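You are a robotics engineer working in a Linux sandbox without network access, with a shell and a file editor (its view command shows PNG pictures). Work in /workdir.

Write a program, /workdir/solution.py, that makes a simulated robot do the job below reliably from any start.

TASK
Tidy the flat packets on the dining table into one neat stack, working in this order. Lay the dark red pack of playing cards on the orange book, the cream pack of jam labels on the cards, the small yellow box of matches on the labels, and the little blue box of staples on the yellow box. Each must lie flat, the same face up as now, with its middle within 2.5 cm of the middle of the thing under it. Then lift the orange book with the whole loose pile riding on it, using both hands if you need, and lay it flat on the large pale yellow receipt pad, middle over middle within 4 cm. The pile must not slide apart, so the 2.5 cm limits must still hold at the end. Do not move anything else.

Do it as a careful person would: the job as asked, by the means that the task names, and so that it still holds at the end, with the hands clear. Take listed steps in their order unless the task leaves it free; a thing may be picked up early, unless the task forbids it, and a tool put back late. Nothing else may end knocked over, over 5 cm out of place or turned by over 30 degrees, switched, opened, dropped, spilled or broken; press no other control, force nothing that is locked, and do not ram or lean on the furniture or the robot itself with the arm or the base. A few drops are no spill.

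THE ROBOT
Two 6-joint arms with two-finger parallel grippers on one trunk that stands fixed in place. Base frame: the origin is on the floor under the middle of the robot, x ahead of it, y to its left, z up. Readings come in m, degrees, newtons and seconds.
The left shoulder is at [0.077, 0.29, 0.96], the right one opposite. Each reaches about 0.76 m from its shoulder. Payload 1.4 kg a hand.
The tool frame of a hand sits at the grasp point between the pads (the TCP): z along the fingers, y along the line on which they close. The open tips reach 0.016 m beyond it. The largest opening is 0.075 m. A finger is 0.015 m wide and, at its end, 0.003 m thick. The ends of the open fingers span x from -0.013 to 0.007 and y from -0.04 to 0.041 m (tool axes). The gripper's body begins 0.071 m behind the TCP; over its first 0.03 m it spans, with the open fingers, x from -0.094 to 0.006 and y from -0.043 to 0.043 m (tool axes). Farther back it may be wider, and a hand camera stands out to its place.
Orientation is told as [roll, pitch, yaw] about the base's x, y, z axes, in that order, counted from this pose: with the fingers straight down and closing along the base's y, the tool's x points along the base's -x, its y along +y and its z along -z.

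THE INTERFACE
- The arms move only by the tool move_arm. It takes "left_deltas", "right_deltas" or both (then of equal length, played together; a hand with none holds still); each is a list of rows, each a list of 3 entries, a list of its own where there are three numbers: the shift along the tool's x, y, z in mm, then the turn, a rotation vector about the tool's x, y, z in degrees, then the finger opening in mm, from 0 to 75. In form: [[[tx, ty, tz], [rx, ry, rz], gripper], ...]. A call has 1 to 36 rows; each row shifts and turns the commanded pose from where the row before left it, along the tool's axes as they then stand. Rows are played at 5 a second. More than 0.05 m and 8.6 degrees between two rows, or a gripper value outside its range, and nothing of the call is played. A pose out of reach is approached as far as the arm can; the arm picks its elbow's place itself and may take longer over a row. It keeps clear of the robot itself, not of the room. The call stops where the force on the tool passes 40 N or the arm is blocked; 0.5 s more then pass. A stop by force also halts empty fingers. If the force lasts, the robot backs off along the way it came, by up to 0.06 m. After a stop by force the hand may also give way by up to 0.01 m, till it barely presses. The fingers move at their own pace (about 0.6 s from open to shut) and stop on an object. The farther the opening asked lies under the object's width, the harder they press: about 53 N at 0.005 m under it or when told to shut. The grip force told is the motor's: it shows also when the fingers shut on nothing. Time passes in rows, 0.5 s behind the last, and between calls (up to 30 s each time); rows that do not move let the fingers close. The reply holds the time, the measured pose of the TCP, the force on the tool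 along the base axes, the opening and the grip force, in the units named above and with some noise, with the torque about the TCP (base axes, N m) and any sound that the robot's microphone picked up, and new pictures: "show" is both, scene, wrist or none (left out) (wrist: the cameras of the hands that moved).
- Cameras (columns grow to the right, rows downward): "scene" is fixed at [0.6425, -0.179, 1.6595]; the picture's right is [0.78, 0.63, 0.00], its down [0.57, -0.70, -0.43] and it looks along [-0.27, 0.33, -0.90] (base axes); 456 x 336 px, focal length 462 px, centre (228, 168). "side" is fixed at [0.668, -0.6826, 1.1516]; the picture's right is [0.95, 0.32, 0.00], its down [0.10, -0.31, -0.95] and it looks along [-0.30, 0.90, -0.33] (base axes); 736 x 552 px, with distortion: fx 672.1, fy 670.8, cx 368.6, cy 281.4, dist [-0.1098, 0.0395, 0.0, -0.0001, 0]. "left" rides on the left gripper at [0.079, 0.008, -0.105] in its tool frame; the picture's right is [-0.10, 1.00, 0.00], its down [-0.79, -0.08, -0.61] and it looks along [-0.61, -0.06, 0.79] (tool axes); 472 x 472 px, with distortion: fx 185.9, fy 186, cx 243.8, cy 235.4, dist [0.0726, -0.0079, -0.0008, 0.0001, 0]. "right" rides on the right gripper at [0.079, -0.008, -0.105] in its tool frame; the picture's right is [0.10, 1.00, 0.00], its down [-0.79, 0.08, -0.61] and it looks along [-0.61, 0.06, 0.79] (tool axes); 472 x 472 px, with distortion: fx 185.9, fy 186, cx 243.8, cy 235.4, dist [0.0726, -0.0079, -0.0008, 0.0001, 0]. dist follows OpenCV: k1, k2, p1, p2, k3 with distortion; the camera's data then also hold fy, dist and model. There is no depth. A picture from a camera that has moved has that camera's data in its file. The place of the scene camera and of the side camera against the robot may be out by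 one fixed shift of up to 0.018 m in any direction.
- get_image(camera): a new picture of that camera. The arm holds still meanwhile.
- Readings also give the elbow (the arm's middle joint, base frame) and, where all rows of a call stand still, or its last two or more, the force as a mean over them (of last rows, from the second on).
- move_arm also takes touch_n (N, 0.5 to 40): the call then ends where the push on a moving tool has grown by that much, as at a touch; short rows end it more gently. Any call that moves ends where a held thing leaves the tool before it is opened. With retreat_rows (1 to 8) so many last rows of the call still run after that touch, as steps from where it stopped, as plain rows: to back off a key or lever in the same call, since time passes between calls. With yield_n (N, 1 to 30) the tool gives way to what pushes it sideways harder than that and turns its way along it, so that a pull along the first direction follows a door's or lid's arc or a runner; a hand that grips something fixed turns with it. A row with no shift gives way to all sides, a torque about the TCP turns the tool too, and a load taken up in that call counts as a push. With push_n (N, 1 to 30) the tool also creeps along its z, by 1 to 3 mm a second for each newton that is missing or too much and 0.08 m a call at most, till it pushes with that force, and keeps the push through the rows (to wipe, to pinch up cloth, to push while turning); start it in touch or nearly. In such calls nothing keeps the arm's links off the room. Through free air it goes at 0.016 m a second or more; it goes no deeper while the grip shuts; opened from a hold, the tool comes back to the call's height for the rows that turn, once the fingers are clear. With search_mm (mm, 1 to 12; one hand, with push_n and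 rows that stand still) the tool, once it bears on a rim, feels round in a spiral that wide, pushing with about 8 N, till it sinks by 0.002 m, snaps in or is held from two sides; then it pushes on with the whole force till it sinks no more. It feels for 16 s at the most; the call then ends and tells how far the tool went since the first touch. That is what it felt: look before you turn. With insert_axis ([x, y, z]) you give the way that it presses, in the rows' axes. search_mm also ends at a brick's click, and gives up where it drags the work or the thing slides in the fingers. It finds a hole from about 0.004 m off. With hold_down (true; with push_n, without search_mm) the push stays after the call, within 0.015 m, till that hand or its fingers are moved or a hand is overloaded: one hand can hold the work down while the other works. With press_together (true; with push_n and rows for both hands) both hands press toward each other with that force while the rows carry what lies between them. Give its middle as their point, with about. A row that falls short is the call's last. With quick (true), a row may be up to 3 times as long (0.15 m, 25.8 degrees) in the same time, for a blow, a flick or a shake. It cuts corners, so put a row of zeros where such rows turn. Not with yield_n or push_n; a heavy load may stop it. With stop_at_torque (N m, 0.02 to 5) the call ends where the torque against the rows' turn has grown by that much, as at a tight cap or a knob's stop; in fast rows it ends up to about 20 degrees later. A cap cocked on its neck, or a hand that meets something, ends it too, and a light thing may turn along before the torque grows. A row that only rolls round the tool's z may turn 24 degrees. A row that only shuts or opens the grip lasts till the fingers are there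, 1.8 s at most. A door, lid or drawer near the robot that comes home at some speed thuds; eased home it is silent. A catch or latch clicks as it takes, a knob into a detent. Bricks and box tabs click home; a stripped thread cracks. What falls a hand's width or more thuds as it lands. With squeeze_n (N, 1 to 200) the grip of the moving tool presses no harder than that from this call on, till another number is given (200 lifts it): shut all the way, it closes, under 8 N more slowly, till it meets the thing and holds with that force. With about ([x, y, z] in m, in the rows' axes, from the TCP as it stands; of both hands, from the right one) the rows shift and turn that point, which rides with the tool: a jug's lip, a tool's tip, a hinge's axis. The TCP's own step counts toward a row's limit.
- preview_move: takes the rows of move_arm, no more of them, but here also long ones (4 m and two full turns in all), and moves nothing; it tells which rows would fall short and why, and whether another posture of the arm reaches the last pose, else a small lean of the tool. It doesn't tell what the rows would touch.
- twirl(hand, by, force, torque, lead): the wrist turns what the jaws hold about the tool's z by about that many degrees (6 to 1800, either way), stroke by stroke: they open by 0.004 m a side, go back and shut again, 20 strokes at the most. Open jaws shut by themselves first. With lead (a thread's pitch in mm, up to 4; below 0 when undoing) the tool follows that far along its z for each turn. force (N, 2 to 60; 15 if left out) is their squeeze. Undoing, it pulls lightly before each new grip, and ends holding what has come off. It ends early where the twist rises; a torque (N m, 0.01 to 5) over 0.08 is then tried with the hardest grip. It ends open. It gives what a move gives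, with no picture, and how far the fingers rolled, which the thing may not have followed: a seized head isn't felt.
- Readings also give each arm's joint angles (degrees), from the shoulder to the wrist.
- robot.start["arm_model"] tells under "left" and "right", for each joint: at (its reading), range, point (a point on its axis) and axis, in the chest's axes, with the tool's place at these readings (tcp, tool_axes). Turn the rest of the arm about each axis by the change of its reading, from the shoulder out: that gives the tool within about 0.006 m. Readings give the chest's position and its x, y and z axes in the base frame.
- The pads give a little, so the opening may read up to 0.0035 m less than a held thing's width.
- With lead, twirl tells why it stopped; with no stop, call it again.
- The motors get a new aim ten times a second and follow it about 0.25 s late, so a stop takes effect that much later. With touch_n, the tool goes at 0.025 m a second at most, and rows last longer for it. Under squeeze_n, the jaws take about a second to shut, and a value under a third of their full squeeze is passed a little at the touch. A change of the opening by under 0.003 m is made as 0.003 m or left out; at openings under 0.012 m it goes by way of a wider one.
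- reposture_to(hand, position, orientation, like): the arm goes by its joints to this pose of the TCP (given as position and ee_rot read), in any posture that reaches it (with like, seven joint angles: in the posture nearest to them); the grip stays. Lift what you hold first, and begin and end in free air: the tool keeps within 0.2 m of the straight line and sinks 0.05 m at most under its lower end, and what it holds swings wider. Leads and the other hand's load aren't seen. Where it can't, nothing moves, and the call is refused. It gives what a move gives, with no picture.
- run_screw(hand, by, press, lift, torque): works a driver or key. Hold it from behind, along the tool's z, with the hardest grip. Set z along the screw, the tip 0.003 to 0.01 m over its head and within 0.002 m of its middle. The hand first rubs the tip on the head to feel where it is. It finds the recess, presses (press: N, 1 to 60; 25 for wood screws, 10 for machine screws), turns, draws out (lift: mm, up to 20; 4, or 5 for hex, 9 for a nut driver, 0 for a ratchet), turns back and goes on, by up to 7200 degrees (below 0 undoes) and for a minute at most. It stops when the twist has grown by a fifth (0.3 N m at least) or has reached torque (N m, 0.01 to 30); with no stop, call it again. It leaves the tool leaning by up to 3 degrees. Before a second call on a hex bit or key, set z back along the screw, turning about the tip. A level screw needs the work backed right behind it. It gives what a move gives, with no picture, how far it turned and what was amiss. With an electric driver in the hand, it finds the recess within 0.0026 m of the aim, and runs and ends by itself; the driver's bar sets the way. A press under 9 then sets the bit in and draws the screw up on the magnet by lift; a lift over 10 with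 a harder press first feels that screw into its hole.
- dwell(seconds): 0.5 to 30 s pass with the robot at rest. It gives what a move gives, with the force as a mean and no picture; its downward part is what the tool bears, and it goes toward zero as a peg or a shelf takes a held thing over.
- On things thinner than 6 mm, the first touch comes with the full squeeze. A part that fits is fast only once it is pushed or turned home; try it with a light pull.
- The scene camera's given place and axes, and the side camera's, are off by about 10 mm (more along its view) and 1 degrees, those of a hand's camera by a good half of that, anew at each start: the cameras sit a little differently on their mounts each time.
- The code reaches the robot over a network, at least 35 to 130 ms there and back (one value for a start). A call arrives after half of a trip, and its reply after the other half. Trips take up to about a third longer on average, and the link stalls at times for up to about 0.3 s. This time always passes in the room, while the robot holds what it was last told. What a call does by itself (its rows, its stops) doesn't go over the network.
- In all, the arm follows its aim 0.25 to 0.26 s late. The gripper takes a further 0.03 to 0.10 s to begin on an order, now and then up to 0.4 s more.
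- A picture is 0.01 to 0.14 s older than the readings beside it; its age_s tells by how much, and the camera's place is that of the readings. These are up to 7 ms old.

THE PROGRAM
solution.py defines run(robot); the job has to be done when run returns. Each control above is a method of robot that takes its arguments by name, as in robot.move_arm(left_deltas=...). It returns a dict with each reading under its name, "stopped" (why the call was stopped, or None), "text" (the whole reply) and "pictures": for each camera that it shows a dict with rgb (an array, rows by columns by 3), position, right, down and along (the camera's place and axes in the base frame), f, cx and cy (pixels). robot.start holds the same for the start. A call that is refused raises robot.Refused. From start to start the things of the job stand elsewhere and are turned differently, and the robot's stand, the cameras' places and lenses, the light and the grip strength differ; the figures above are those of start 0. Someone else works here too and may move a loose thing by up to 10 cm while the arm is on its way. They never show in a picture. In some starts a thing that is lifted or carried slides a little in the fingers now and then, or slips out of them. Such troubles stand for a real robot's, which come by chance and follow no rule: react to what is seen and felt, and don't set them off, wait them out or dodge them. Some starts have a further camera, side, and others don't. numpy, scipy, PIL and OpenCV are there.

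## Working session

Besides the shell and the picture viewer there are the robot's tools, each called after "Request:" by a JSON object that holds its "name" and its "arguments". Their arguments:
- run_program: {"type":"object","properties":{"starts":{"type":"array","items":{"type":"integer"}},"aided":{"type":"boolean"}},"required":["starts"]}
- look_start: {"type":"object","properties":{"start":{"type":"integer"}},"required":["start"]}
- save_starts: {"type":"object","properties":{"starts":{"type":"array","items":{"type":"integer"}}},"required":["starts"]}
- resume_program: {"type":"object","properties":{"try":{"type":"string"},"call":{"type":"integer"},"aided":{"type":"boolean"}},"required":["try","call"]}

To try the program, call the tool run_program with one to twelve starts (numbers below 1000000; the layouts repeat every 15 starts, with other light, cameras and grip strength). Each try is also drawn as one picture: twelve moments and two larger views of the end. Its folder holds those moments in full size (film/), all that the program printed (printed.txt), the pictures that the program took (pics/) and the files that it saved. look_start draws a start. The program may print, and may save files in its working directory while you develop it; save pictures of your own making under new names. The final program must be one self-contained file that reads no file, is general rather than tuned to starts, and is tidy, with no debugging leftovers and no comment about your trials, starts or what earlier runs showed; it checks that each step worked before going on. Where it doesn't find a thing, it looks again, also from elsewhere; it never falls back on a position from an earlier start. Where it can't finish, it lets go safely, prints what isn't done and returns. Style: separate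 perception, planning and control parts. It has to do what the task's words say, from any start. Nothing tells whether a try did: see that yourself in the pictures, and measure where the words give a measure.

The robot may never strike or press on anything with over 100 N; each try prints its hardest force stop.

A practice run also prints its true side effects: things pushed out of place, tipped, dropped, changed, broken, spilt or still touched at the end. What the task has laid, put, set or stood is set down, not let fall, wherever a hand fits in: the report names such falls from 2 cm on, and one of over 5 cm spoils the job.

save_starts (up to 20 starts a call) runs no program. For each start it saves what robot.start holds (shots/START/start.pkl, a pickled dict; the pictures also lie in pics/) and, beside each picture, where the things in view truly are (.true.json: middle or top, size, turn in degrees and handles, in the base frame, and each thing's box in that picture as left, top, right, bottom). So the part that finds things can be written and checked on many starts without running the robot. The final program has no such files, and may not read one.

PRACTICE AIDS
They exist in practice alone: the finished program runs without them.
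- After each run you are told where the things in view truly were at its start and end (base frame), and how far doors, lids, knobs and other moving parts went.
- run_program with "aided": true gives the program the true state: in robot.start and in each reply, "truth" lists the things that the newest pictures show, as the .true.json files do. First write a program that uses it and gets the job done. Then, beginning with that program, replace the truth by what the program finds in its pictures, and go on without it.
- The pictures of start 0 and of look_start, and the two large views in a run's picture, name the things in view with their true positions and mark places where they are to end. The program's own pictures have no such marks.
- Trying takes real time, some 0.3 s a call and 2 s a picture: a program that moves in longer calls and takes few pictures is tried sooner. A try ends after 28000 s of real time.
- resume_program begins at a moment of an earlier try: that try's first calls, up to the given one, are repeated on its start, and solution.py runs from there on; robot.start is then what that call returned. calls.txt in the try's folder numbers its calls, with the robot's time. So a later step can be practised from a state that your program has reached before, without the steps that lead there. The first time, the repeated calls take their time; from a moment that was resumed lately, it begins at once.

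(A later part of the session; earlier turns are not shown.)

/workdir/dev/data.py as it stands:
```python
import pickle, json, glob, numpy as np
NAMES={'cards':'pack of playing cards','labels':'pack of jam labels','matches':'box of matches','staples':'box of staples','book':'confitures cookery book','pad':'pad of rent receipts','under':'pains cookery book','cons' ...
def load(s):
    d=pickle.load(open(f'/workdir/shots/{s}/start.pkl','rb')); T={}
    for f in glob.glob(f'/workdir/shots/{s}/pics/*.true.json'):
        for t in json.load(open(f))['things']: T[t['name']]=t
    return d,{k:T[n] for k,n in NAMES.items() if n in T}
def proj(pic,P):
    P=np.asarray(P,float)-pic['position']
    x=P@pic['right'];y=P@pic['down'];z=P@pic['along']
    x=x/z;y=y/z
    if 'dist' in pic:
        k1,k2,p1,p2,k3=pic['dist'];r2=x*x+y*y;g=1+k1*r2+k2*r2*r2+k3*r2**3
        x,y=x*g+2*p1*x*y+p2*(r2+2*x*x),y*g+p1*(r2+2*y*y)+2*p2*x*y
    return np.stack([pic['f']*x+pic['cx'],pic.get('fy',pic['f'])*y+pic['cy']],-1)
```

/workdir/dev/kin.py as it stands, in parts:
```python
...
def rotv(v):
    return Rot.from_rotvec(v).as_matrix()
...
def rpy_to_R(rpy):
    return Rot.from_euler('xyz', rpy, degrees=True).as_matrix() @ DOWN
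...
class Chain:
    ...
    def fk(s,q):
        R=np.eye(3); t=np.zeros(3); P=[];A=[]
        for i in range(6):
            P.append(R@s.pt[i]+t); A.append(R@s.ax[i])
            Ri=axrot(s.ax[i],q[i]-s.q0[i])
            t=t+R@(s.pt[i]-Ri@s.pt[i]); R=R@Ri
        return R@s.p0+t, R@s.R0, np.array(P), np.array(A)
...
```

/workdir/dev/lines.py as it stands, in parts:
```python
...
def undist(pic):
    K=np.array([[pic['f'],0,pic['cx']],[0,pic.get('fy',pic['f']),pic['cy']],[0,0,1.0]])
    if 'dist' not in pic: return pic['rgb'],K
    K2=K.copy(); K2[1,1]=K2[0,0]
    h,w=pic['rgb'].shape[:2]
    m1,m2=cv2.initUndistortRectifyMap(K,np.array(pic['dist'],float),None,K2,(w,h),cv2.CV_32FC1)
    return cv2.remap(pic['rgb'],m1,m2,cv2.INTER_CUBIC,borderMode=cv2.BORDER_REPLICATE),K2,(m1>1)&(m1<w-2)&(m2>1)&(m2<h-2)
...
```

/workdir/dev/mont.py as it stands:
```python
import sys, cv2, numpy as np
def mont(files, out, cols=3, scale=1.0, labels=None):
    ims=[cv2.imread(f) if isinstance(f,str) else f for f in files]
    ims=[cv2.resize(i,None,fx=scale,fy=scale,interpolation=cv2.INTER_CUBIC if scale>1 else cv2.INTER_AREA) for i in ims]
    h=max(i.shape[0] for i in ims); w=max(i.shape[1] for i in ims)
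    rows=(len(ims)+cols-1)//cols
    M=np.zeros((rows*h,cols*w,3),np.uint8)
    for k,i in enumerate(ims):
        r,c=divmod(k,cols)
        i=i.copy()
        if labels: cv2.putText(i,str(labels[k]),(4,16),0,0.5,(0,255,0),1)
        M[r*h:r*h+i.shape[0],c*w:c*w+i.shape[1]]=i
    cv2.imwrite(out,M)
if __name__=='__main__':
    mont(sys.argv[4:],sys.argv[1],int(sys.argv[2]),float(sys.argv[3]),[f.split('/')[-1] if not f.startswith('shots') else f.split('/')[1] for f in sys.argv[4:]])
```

View /workdir/dev/m.png

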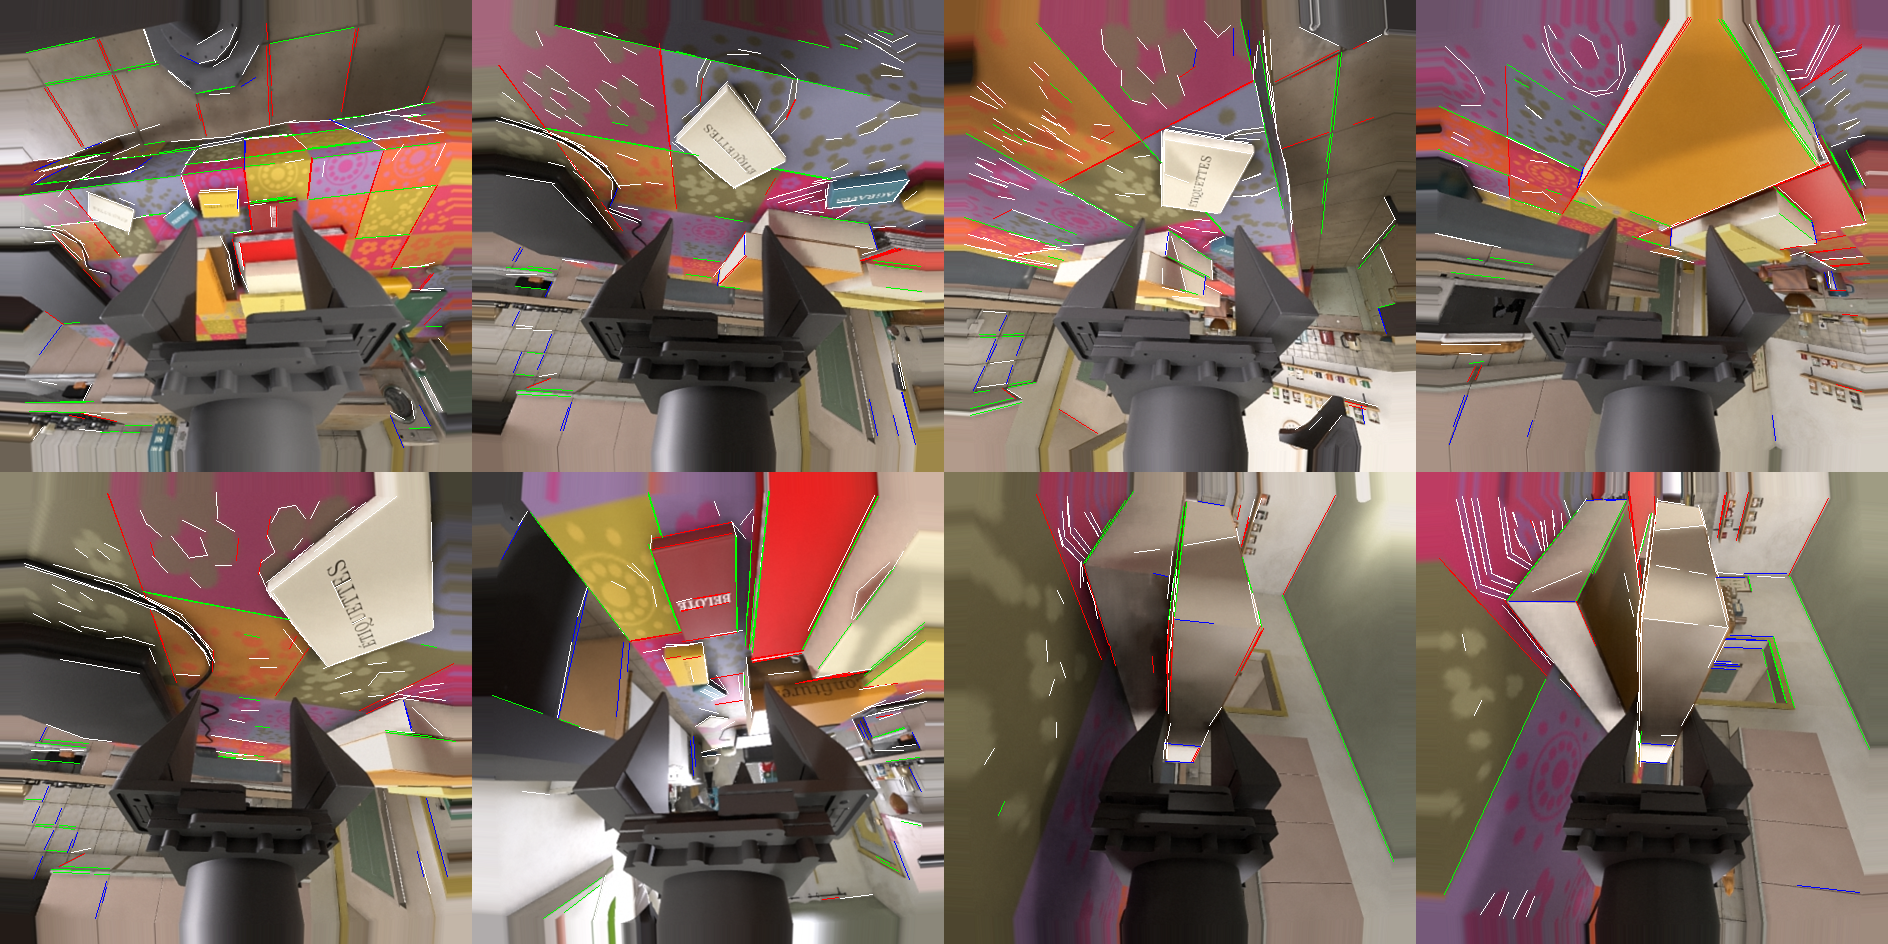

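```bash
cd /workdir; python3 - <<'E'
import sys; sys.path.insert(0,'/workdir/dev')
from data import *; import cv2
from mont import mont
ims=[]
for s,c in ((2,'left'),(3,'left'),(5,'left'),(11,'left'),(2,'right'),(9,'right')):
    d,T=load(s); im=d['pictures'][c]['rgb'][195:335,140:360,::-1]
    im=cv2.resize(im,None,fx=4,fy=4,interpolation=cv2.INTER_CUBIC)
    im=(255*(im/255.)**0.7).astype(np.uint8)
    ims.append(im)
mont(ims,'dev/m.png',2)
E
```

```text
(no output)
```

View /workdir/dev/m.png

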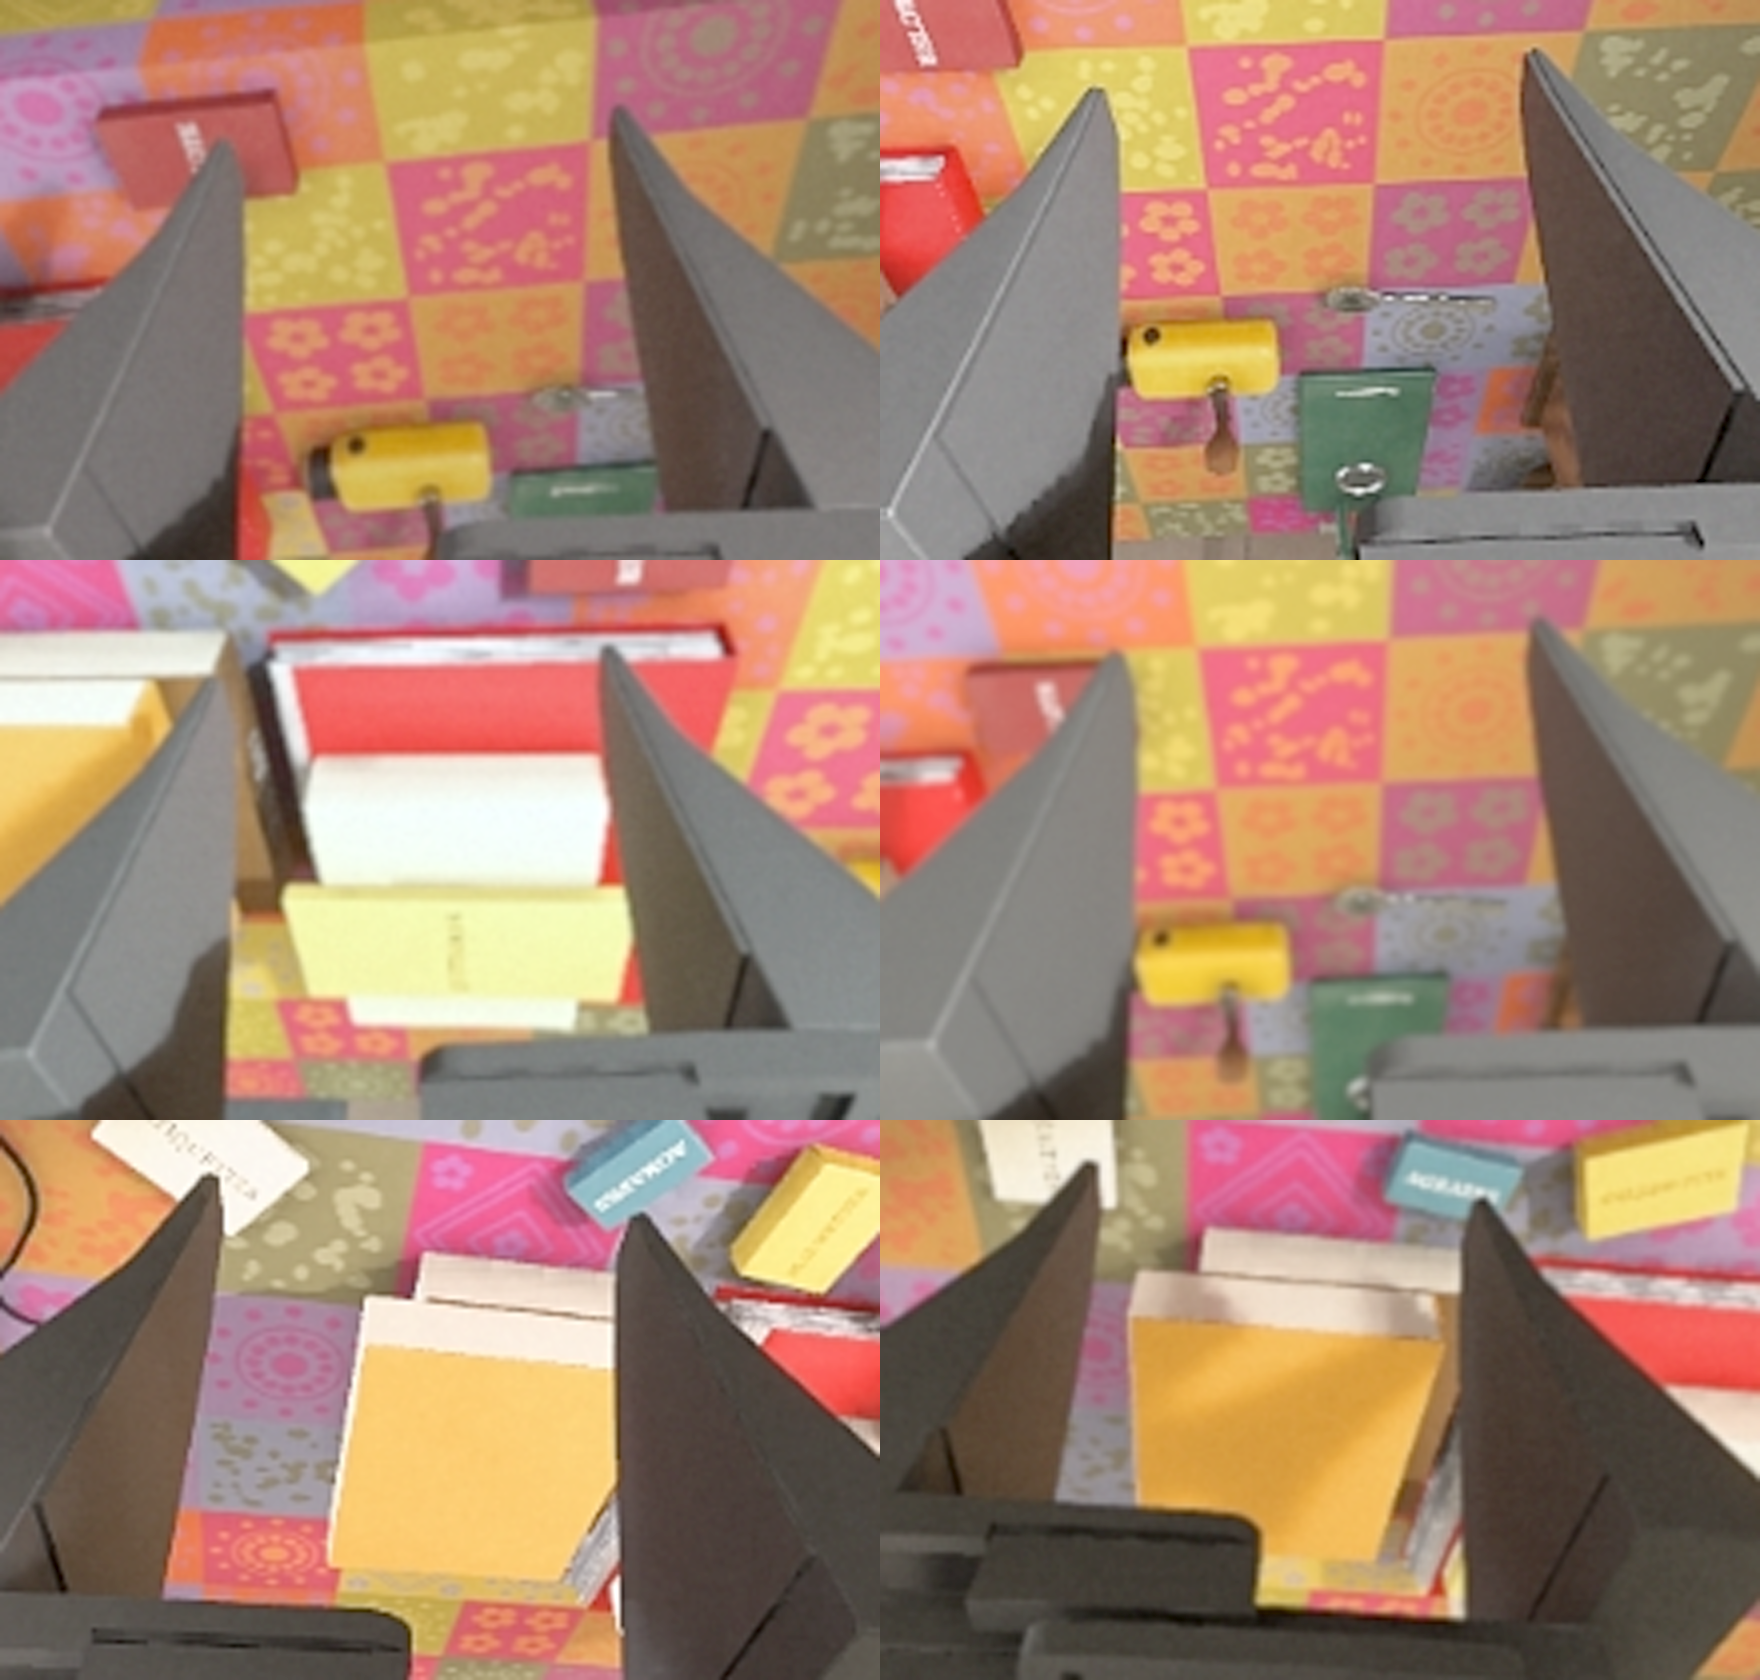

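```bash
cd /workdir; python3 - <<'E'
import sys; sys.path.insert(0,'/workdir/dev')
from data import *; from kin import *
np.set_printoptions(precision=4,suppress=True,linewidth=200)
for run in ('002','003'):
    r=pickle.load(open(f'runs/{run}_start0/rec.pkl','rb')); c=Chain(r[0][2],'right')
    for n,k,o in r:
        for t in o.get('truth',[]):
            if t['name']=='black laptop' and o.get('pictures'): print(run,k.get('tag'),t)
        if run=='003' and k.get('tag') in('w3','in') and 'right_joint angles' in o:
            p,R,P,A=c.fk(np.radians(o['right_joint angles'])[[0,1,3,4,5,6]]); print(k['tag'],p,'\n',P[3:])
for s in range(0,60,6):
    d,T=load(s)
    for h in('left','right'):
        R=rpy_to_R(d[h+'_ee_rot']); p=d['pictures'][h]
        print(s,h,R.T@(p['position']-d[h+'_position']),R.T@p['along'],R.T@p['right'])
E
```

```text
002 a {'name': 'black laptop', 'centre': [0.618, -0.455, 0.76], 'size': [0.35, 0.234, 0.02], 'yaw': -3.0, 'tilt': 0, 'foot_top_z': [0.75, 0.77]}
002 b {'name': 'black laptop', 'centre': [0.618, -0.455, 0.76], 'size': [0.35, 0.234, 0.02], 'yaw': -3.0, 'tilt': 0, 'foot_top_z': [0.75, 0.77]}
002 c {'name': 'black laptop', 'centre': [0.618, -0.455, 0.76], 'size': [0.35, 0.234, 0.02], 'yaw': -3.0, 'tilt': 0, 'foot_top_z': [0.75, 0.77]}
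002 d {'name': 'black laptop', 'centre': [0.618, -0.455, 0.76], 'size': [0.35, 0.234, 0.02], 'yaw': -3.0, 'tilt': 0, 'foot_top_z': [0.75, 0.77]}
002  {'name': 'black laptop', 'centre': [0.618, -0.455, 0.76], 'size': [0.35, 0.234, 0.02], 'yaw': -3.0, 'tilt': 0, 'foot_top_z': [0.75, 0.77]}
002 e {'name': 'black laptop', 'centre': [0.618, -0.455, 0.76], 'size': [0.35, 0.234, 0.02], 'yaw': -3.0, 'tilt': 0, 'foot_top_z': [0.75, 0.77]}
002 f {'name': 'black laptop', 'centre': [0.618, -0.455, 0.76], 'size': [0.35, 0.234, 0.02], 'yaw': -3.0, 'tilt': 0, 'foot_top_z': [0.75, 0.77]}
002  {'name': 'black laptop', 'centre': [0.618, -0.455, 0.76], 'size': [0.35, 0.234, 0.02], 'yaw': -3.0, 'tilt': 0, 'foot_top_z': [0.75, 0.77]}
002 g {'name': 'black laptop', 'centre': [0.618, -0.455, 0.76], 'size': [0.35, 0.234, 0.02], 'yaw': -3.0, 'tilt': 0, 'foot_top_z': [0.75, 0.77]}
002 h {'name': 'black laptop', 'centre': [0.618, -0.455, 0.76], 'size': [0.35, 0.234, 0.02], 'yaw': -3.0, 'tilt': 0, 'foot_top_z': [0.75, 0.77]}
002  {'name': 'black laptop', 'centre': [0.618, -0.455, 0.76], 'size': [0.35, 0.234, 0.02], 'yaw': -3.0, 'tilt': 0, 'foot_top_z': [0.75, 0.77]}
002  {'name': 'black laptop', 'centre': [0.618, -0.455, 0.76], 'size': [0.35, 0.234, 0.02], 'yaw': -3.0, 'tilt': 0, 'foot_top_z': [0.75, 0.77]}
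002 l1 {'name': 'black laptop', 'centre': [0.618, -0.455, 0.76], 'size': [0.35, 0.234, 0.02], 'yaw': -3.0, 'tilt': 0, 'foot_top_z': [0.75, 0.77]}
002  {'name': 'black laptop', 'centre': [0.618, -0.455, 0.76], 'size': [0.35, 0.234, 0.02], 'yaw': -3.0, 'tilt': 0, 'foot_top_z': [0.75, 0.77]}
003 w2 {'name': 'black laptop', 'centre': [0.618, -0.455, 0.76], 'size': [0.35, 0.234, 0.02], 'yaw': -3.0, 'tilt': 0, 'foot_top_z': [0.75, 0.77]}
003 w2 {'name': 'black laptop', 'centre': [0.618, -0.455, 0.76], 'size': [0.35, 0.234, 0.02], 'yaw': -3.0, 'tilt': 0, 'foot_top_z': [0.75, 0.77]}
003 w3 {'name': 'black laptop', 'centre': [0.618, -0.455, 0.76], 'size': [0.35, 0.234, 0.02], 'yaw': -3.0, 'tilt': 0, 'foot_top_z': [0.75, 0.77]}
w3 [ 0.5219 -0.1612  0.8181] 
 [[ 0.4265 -0.3266  0.8175]
 [ 0.5    -0.3319  0.8577]
 [ 0.5136 -0.2992  0.8183]]
003 w3 {'name': 'black laptop', 'centre': [0.618, -0.455, 0.76], 'size': [0.35, 0.234, 0.02], 'yaw': -3.0, 'tilt': 0, 'foot_top_z': [0.75, 0.77]}
003 w3b {'name': 'black laptop', 'centre': [0.618, -0.455, 0.76], 'size': [0.35, 0.234, 0.02], 'yaw': -3.0, 'tilt': 0, 'foot_top_z': [0.75, 0.77]}
003 in {'name': 'black laptop', 'centre': [0.63, -0.448, 0.76], 'size': [0.35, 0.234, 0.02], 'yaw': -7.0, 'tilt': 0, 'foot_top_z': [0.75, 0.77]}
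in [ 0.5451 -0.1092  0.8103] 
 [[ 0.4509 -0.2832  0.806 ]
 [ 0.5233 -0.2801  0.8483]
 [ 0.5378 -0.2472  0.8093]]
003 in {'name': 'black laptop', 'centre': [0.63, -0.448, 0.76], 'size': [0.35, 0.234, 0.02], 'yaw': -7.0, 'tilt': 0, 'foot_top_z': [0.75, 0.77]}
003 shut {'name': 'black laptop', 'centre': [0.63, -0.448, 0.76], 'size': [0.35, 0.234, 0.02], 'yaw': -7.0, 'tilt': 0, 'foot_top_z': [0.75, 0.77]}
003 shut {'name': 'black laptop', 'centre': [0.63, -0.448, 0.76], 'size': [0.35, 0.234, 0.02], 'yaw': -7.0, 'tilt': 0, 'foot_top_z': [0.75, 0.77]}
003 lift {'name': 'black laptop', 'centre': [0.63, -0.448, 0.76], 'size': [0.35, 0.234, 0.02], 'yaw': -7.0, 'tilt': 0, 'foot_top_z': [0.75, 0.77]}
003 lift {'name': 'black laptop', 'centre': [0.63, -0.448, 0.76], 'size': [0.35, 0.234, 0.02], 'yaw': -7.0, 'tilt': 0, 'foot_top_z': [0.75, 0.77]}
003 lift {'name': 'black laptop', 'centre': [0.63, -0.448, 0.76], 'size': [0.35, 0.234, 0.02], 'yaw': -7.0, 'tilt': 0, 'foot_top_z': [0.75, 0.77]}
003 lift {'name': 'black laptop', 'centre': [0.63, -0.448, 0.76], 'size': [0.35, 0.234, 0.02], 'yaw': -7.0, 'tilt': 0, 'foot_top_z': [0.75, 0.77]}
003 lift {'name': 'black laptop', 'centre': [0.63, -0.448, 0.76], 'size': [0.35, 0.234, 0.02], 'yaw': -7.0, 'tilt': 0, 'foot_top_z': [0.75, 0.77]}
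003 lift {'name': 'black laptop', 'centre': [0.63, -0.448, 0.76], 'size': [0.35, 0.234, 0.02], 'yaw': -7.0, 'tilt': 0, 'foot_top_z': [0.75, 0.77]}
003 dwell {'name': 'black laptop', 'centre': [0.63, -0.448, 0.76], 'size': [0.35, 0.234, 0.02], 'yaw': -7.0, 'tilt': 0, 'foot_top_z': [0.75, 0.77]}
003  {'name': 'black laptop', 'centre': [0.63, -0.448, 0.76], 'size': [0.35, 0.234, 0.02], 'yaw': -7.0, 'tilt': 0, 'foot_top_z': [0.75, 0.77]}
0 left [ 0.0791  0.0079 -0.105 ] [-0.6095 -0.0592  0.7906] [-0.097   0.9953 -0.0004]
0 right [ 0.0802 -0.0088 -0.1044] [-0.6088  0.0611  0.7909] [ 0.0981  0.9951 -0.0013]
6 left [ 0.0787  0.0081 -0.105 ] [-0.6081 -0.0597  0.7917] [-0.0968  0.9954  0.0007]
6 right [ 0.0786 -0.0064 -0.1046] [-0.6076  0.0586  0.792 ] [0.097  0.9953 0.0008]
12 left [ 0.0795  0.0079 -0.1052] [-0.6092 -0.06    0.7906] [-0.097   0.9953  0.0008]
12 right [ 0.0789 -0.0067 -0.1044] [-0.6089  0.0591  0.791 ] [0.0978 0.9952 0.0008]
18 left [ 0.079   0.0081 -0.1052] [-0.6077 -0.0634  0.7917] [-0.1001  0.9949  0.0029]
18 right [ 0.0788 -0.0067 -0.1046] [-0.6085  0.0556  0.7916] [0.0952 0.9955 0.0032]
24 left [ 0.0791  0.0079 -0.1053] [-0.6102 -0.0603  0.7899] [-0.0981  0.9952  0.0001]
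24 right [ 0.0785 -0.0064 -0.1043] [-0.6109  0.0579  0.7896] [0.097  0.9953 0.0019]
30 left [ 0.0792  0.0079 -0.1051] [-0.6096 -0.0592  0.7905] [-0.0949  0.9955  0.0014]
30 right [ 0.0802 -0.0076 -0.1044] [-0.6095  0.0606  0.7905] [0.0996 0.995  0.0005]
36 left [ 0.079   0.0079 -0.105 ] [-0.6107 -0.0603  0.7897] [-0.0978  0.9953  0.0003]
36 right [ 0.078  -0.0081 -0.1046] [-0.611   0.0595  0.7893] [ 0.0968  0.9953 -0.0002]
42 left [ 0.0794  0.0075 -0.1047] [-0.6104 -0.0599  0.7899] [-0.0969  0.9953  0.0006]
42 right [ 0.08   -0.0083 -0.1044] [-0.6097  0.0604  0.7903] [ 0.0984  0.9951 -0.0001]
48 left [ 0.0795  0.0077 -0.1049] [-0.6107 -0.0581  0.7896] [-0.0978  0.9953 -0.0024]
48 right [ 0.0803 -0.0076 -0.1043] [-0.611   0.0608  0.7894] [ 0.0965  0.9953 -0.0019]
54 left [ 0.079   0.008  -0.1049] [-0.6097 -0.0597  0.7904] [-0.0972  0.9953  0.0003]
54 right [ 0.0783 -0.0069 -0.1046] [-0.6092  0.0608  0.7907] [ 0.0976  0.9952 -0.0012]
```

```bash
cd /workdir; cat > dev/fingfit.py <<'E'
import sys; sys.path.insert(0,'/workdir/dev')
from data import *; from kin import *; from lines import undist; import cv2
from scipy.ndimage import map_coordinates
from scipy.optimize import least_squares
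np.set_printoptions(precision=4,suppress=True,linewidth=200)
def nominal(h):
    s=1 if h=='left' else -1
    al=np.array([-0.6095,-0.060*s,0.7905]); r=np.array([-0.0975*s,0.9952,0.0005]); 
    al/=np.linalg.norm(al); r-=al*(al@r); r/=np.linalg.norm(r)
    return np.array([0.0791,0.0078*s,-0.105]),np.column_stack([r,np.cross(al,r),al])
V0=np.array([[-0.045,0,-0.030],[-0.009,0,0.014],[0.003,0,0.016],[0.004,0.002,0.015],[0.006,0.006,-0.02],[0.006,0.016,-0.05]])
NS=[14,4,2,7,10]
def pts(V,gap=0.0375):
    P=[];T=[]
    for s in(1,-1):
        W=(V+[0,gap,0])*[1,s,1]
        for a,b,n in zip(W[:-1],W[1:],NS):
            t=(np.arange(n)+0.5)/n; P.append(a+t[:,None]*(b-a)); T.append(np.tile(b-a,(n,1)))
    return np.vstack(P),np.vstack(T)
def pr(P,h,x,K):
    c,R=nominal(h); Q=(P-c-x[:3])@(rotv(x[3:])@R)
    return Q[:,:2]/Q[:,2:]*K[0,0]+K[:2,2]
def geo(V,h,x,K):
    P,T=pts(V); u=pr(P,h,x,K); d=pr(P+T*0.01,h,x,K)-u; d/=np.linalg.norm(d,axis=1)[:,None]
    return u,np.c_[-d[:,1],d[:,0]]
D=[]
for s in range(60):
    d,T=load(s)
    for h in('left','right'):
        img,K,_=undist(d['pictures'][h]); lab=cv2.cvtColor(img.astype(np.float32)/255,cv2.COLOR_RGB2LAB)
        g=cv2.GaussianBlur(lab,(0,0),0.8); gx=cv2.Sobel(g,-1,1,0)/8; gy=cv2.Sobel(g,-1,0,1)/8
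        G=lambda a:cv2.GaussianBlur(a.sum(2),(0,0),1.5)
        xx,yy,xy=G(gx*gx),G(gy*gy),G(gx*gy); tr=xx+yy+9
        D.append(dict(s=s,h=h,K=K,img=img,gx=gx,gy=gy,c=(xx-yy)/tr,sn=2*xy/tr,x=np.zeros(6)))
rng=np.random.default_rng(0)
def coarse(d,V):
    P,T=pts(V); u,n=geo(V,d['h'],np.zeros(6),d['K']); c2=n[:,0]**2-n[:,1]**2; s2=2*n[:,0]*n[:,1]
    c,R=nominal(d['h']); g=np.arange(-0.014,0.0141,0.0015); X=np.stack(np.meshgrid(g,g,g),-1).reshape(-1,3)
    Q=(P[None]-c-X[:,None])@R; U=np.rint(Q[...,:2]/Q[...,2:]*d['K'][0,0]+d['K'][:2,2]).astype(int)
    sc=(d['c'][U[...,1],U[...,0]]*c2+d['sn'][U[...,1],U[...,0]]*s2).mean(1)
    d['x']=np.r_[X[sc.argmax()],0,0,0]; d['sc']=sc.max()
def meas(d,V,r):
    u,n=geo(V,d['h'],d['x'],d['K']); t=np.arange(-r,r+.01,0.25); S=(u[:,None]+t[None,:,None]*n[:,None]).astype(np.float32)
    g=cv2.remap(d['gx'],S[...,0],S[...,1],cv2.INTER_LINEAR)*n[:,0,None,None]+cv2.remap(d['gy'],S[...,0],S[...,1],cv2.INTER_LINEAR)*n[:,1,None,None]
    g=(g**2).sum(2); w=(g/g.max(1,keepdims=True))**4
    return u+n*((w*t).sum(1)/w.sum(1))[:,None],n
free=[(0,0),(1,0),(1,2),(2,0),(2,2),(3,1),(3,2),(4,1),(4,2),(5,1)]
V=V0.copy(); sig=np.r_[[0.004]*3,[0.008]*3]
for it in range(10):
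    if it in(0,3,6):
        for d in D: coarse(d,V)
    Hs=np.zeros((len(free),)*2); bs=np.zeros(len(free)); rms=[]
    for d in D:
        for k in range(3):
            m,n=meas(d,V,4 if it<4 else 2.5); P,_=pts(V); u=pr(P,d['h'],d['x'],d['K']); r=((m-u)*n).sum(1)
            J=np.array([((pr(P,d['h'],d['x']+1e-5*e,d['K'])-u)*n).sum(1)/1e-5 for e in np.eye(6)]).T
            w=1/(1+(r/(2 if it<4 else 0.7))**2)/0.7**2
            H=J.T@(J*w[:,None])+np.diag(1/sig**2); b=J.T@(w*r)-d['x']/sig**2
            if k<2: d['x']=d['x']+np.linalg.solve(H,b)
        JV=[]
        for i,j in free:
            W=V.copy(); W[i,j]+=1e-5; JV.append(((pr(pts(W)[0],d['h'],d['x'],d['K'])-u)*n).sum(1)/1e-5)
        JV=np.array(JV).T; B=JV.T@(J*w[:,None])
        Hs+=JV.T@(JV*w[:,None])-B@np.linalg.solve(H,B.T); bs+=JV.T@(w*r)-B@np.linalg.solve(H,b); rms.append(np.median(abs(r))); d['r']=r
    dv=np.linalg.solve(Hs+np.eye(len(free))/0.0005**2,bs)
    for (i,j),e in zip(free,dv): V[i,j]+=e
    print(it,np.mean(rms),np.max(rms),min(d['sc'] for d in D))
print(V)
X=np.array([d['x'] for d in D]); print(X.mean(0),X.std(0),abs(X).max(0)); print(np.median([d['r'] for d in D],0).round(1))
ims=[]
for d in sorted(D,key=lambda d:d['sc'])[:6]:
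    im=cv2.resize(d['img'][195:335,140:360,::-1],None,fx=2.5,fy=2.5,interpolation=cv2.INTER_CUBIC)
    for u in geo(V,d['h'],d['x'],d['K'])[0]: cv2.circle(im,tuple(((u-[140,195]+.5)*2.5).astype(int)),1,(0,255,0),-1)
    ims.append(im)
from mont import mont; mont(ims,'dev/m.png',3)
E
python3 dev/fingfit.py
```

```text
0 0.4212028846698298 1.1921025688054256 0.4684534536398663
1 0.24442945261043053 0.8981354099855753 0.4684534536398663
2 0.21951544083329108 0.7955650709635735 0.4684534536398663
3 0.20164796777007882 0.451237121063066 0.5846217113869508
4 0.16290474084241652 0.32316425977230717 0.5846217113869508
5 0.15501449515870924 0.31665828756517556 0.5846217113869508
6 0.15434131928591696 0.2650104585386654 0.6083134517830084
7 0.15192988345857802 0.2345098595832626 0.6083134517830084
8 0.1517854408004988 0.23608662023428476 0.6083134517830084
9 0.15218125833365115 0.2517255785686967 0.6083134517830084
[[-0.0397  0.     -0.03  ]
 [-0.0099  0.      0.0133]
 [ 0.0031  0.      0.0145]
 [ 0.004   0.0025  0.0139]
 [ 0.006   0.0061 -0.0154]
 [ 0.006   0.0206 -0.05  ]]
[-0.0027  0.0001 -0.      0.0004 -0.0011 -0.0004] [0.0047 0.0033 0.0056 0.0052 0.0052 0.0039] [0.0158 0.0079 0.0173 0.015  0.0146 0.01  ]
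[ 0.2  0.2  0.1  0.1  0.  -0.  -0.  -0.1 -0.1 -0.1 -0.1  0.1  0.3  0.4  0.2 -0.2 -0.1  0.1  0.   0.   0.1  0.1  0.1  0.1  0.1  0.1  0.   0.   0.   0.   0.   0.   0.   0.  -0.  -0.  -0.1 -0.3 -0.2
 -0.1 -0.   0.   0.1  0.1  0.2  0.2  0.3  0.2 -0.  -0.2 -0.3 -0.1  0.2  0.1 -0.2  0.   0.   0.1  0.1  0.   0.   0.  -0.   0.  -0.  -0.  -0.  -0.   0.  -0.  -0.  -0.  -0.  -0.1]
```

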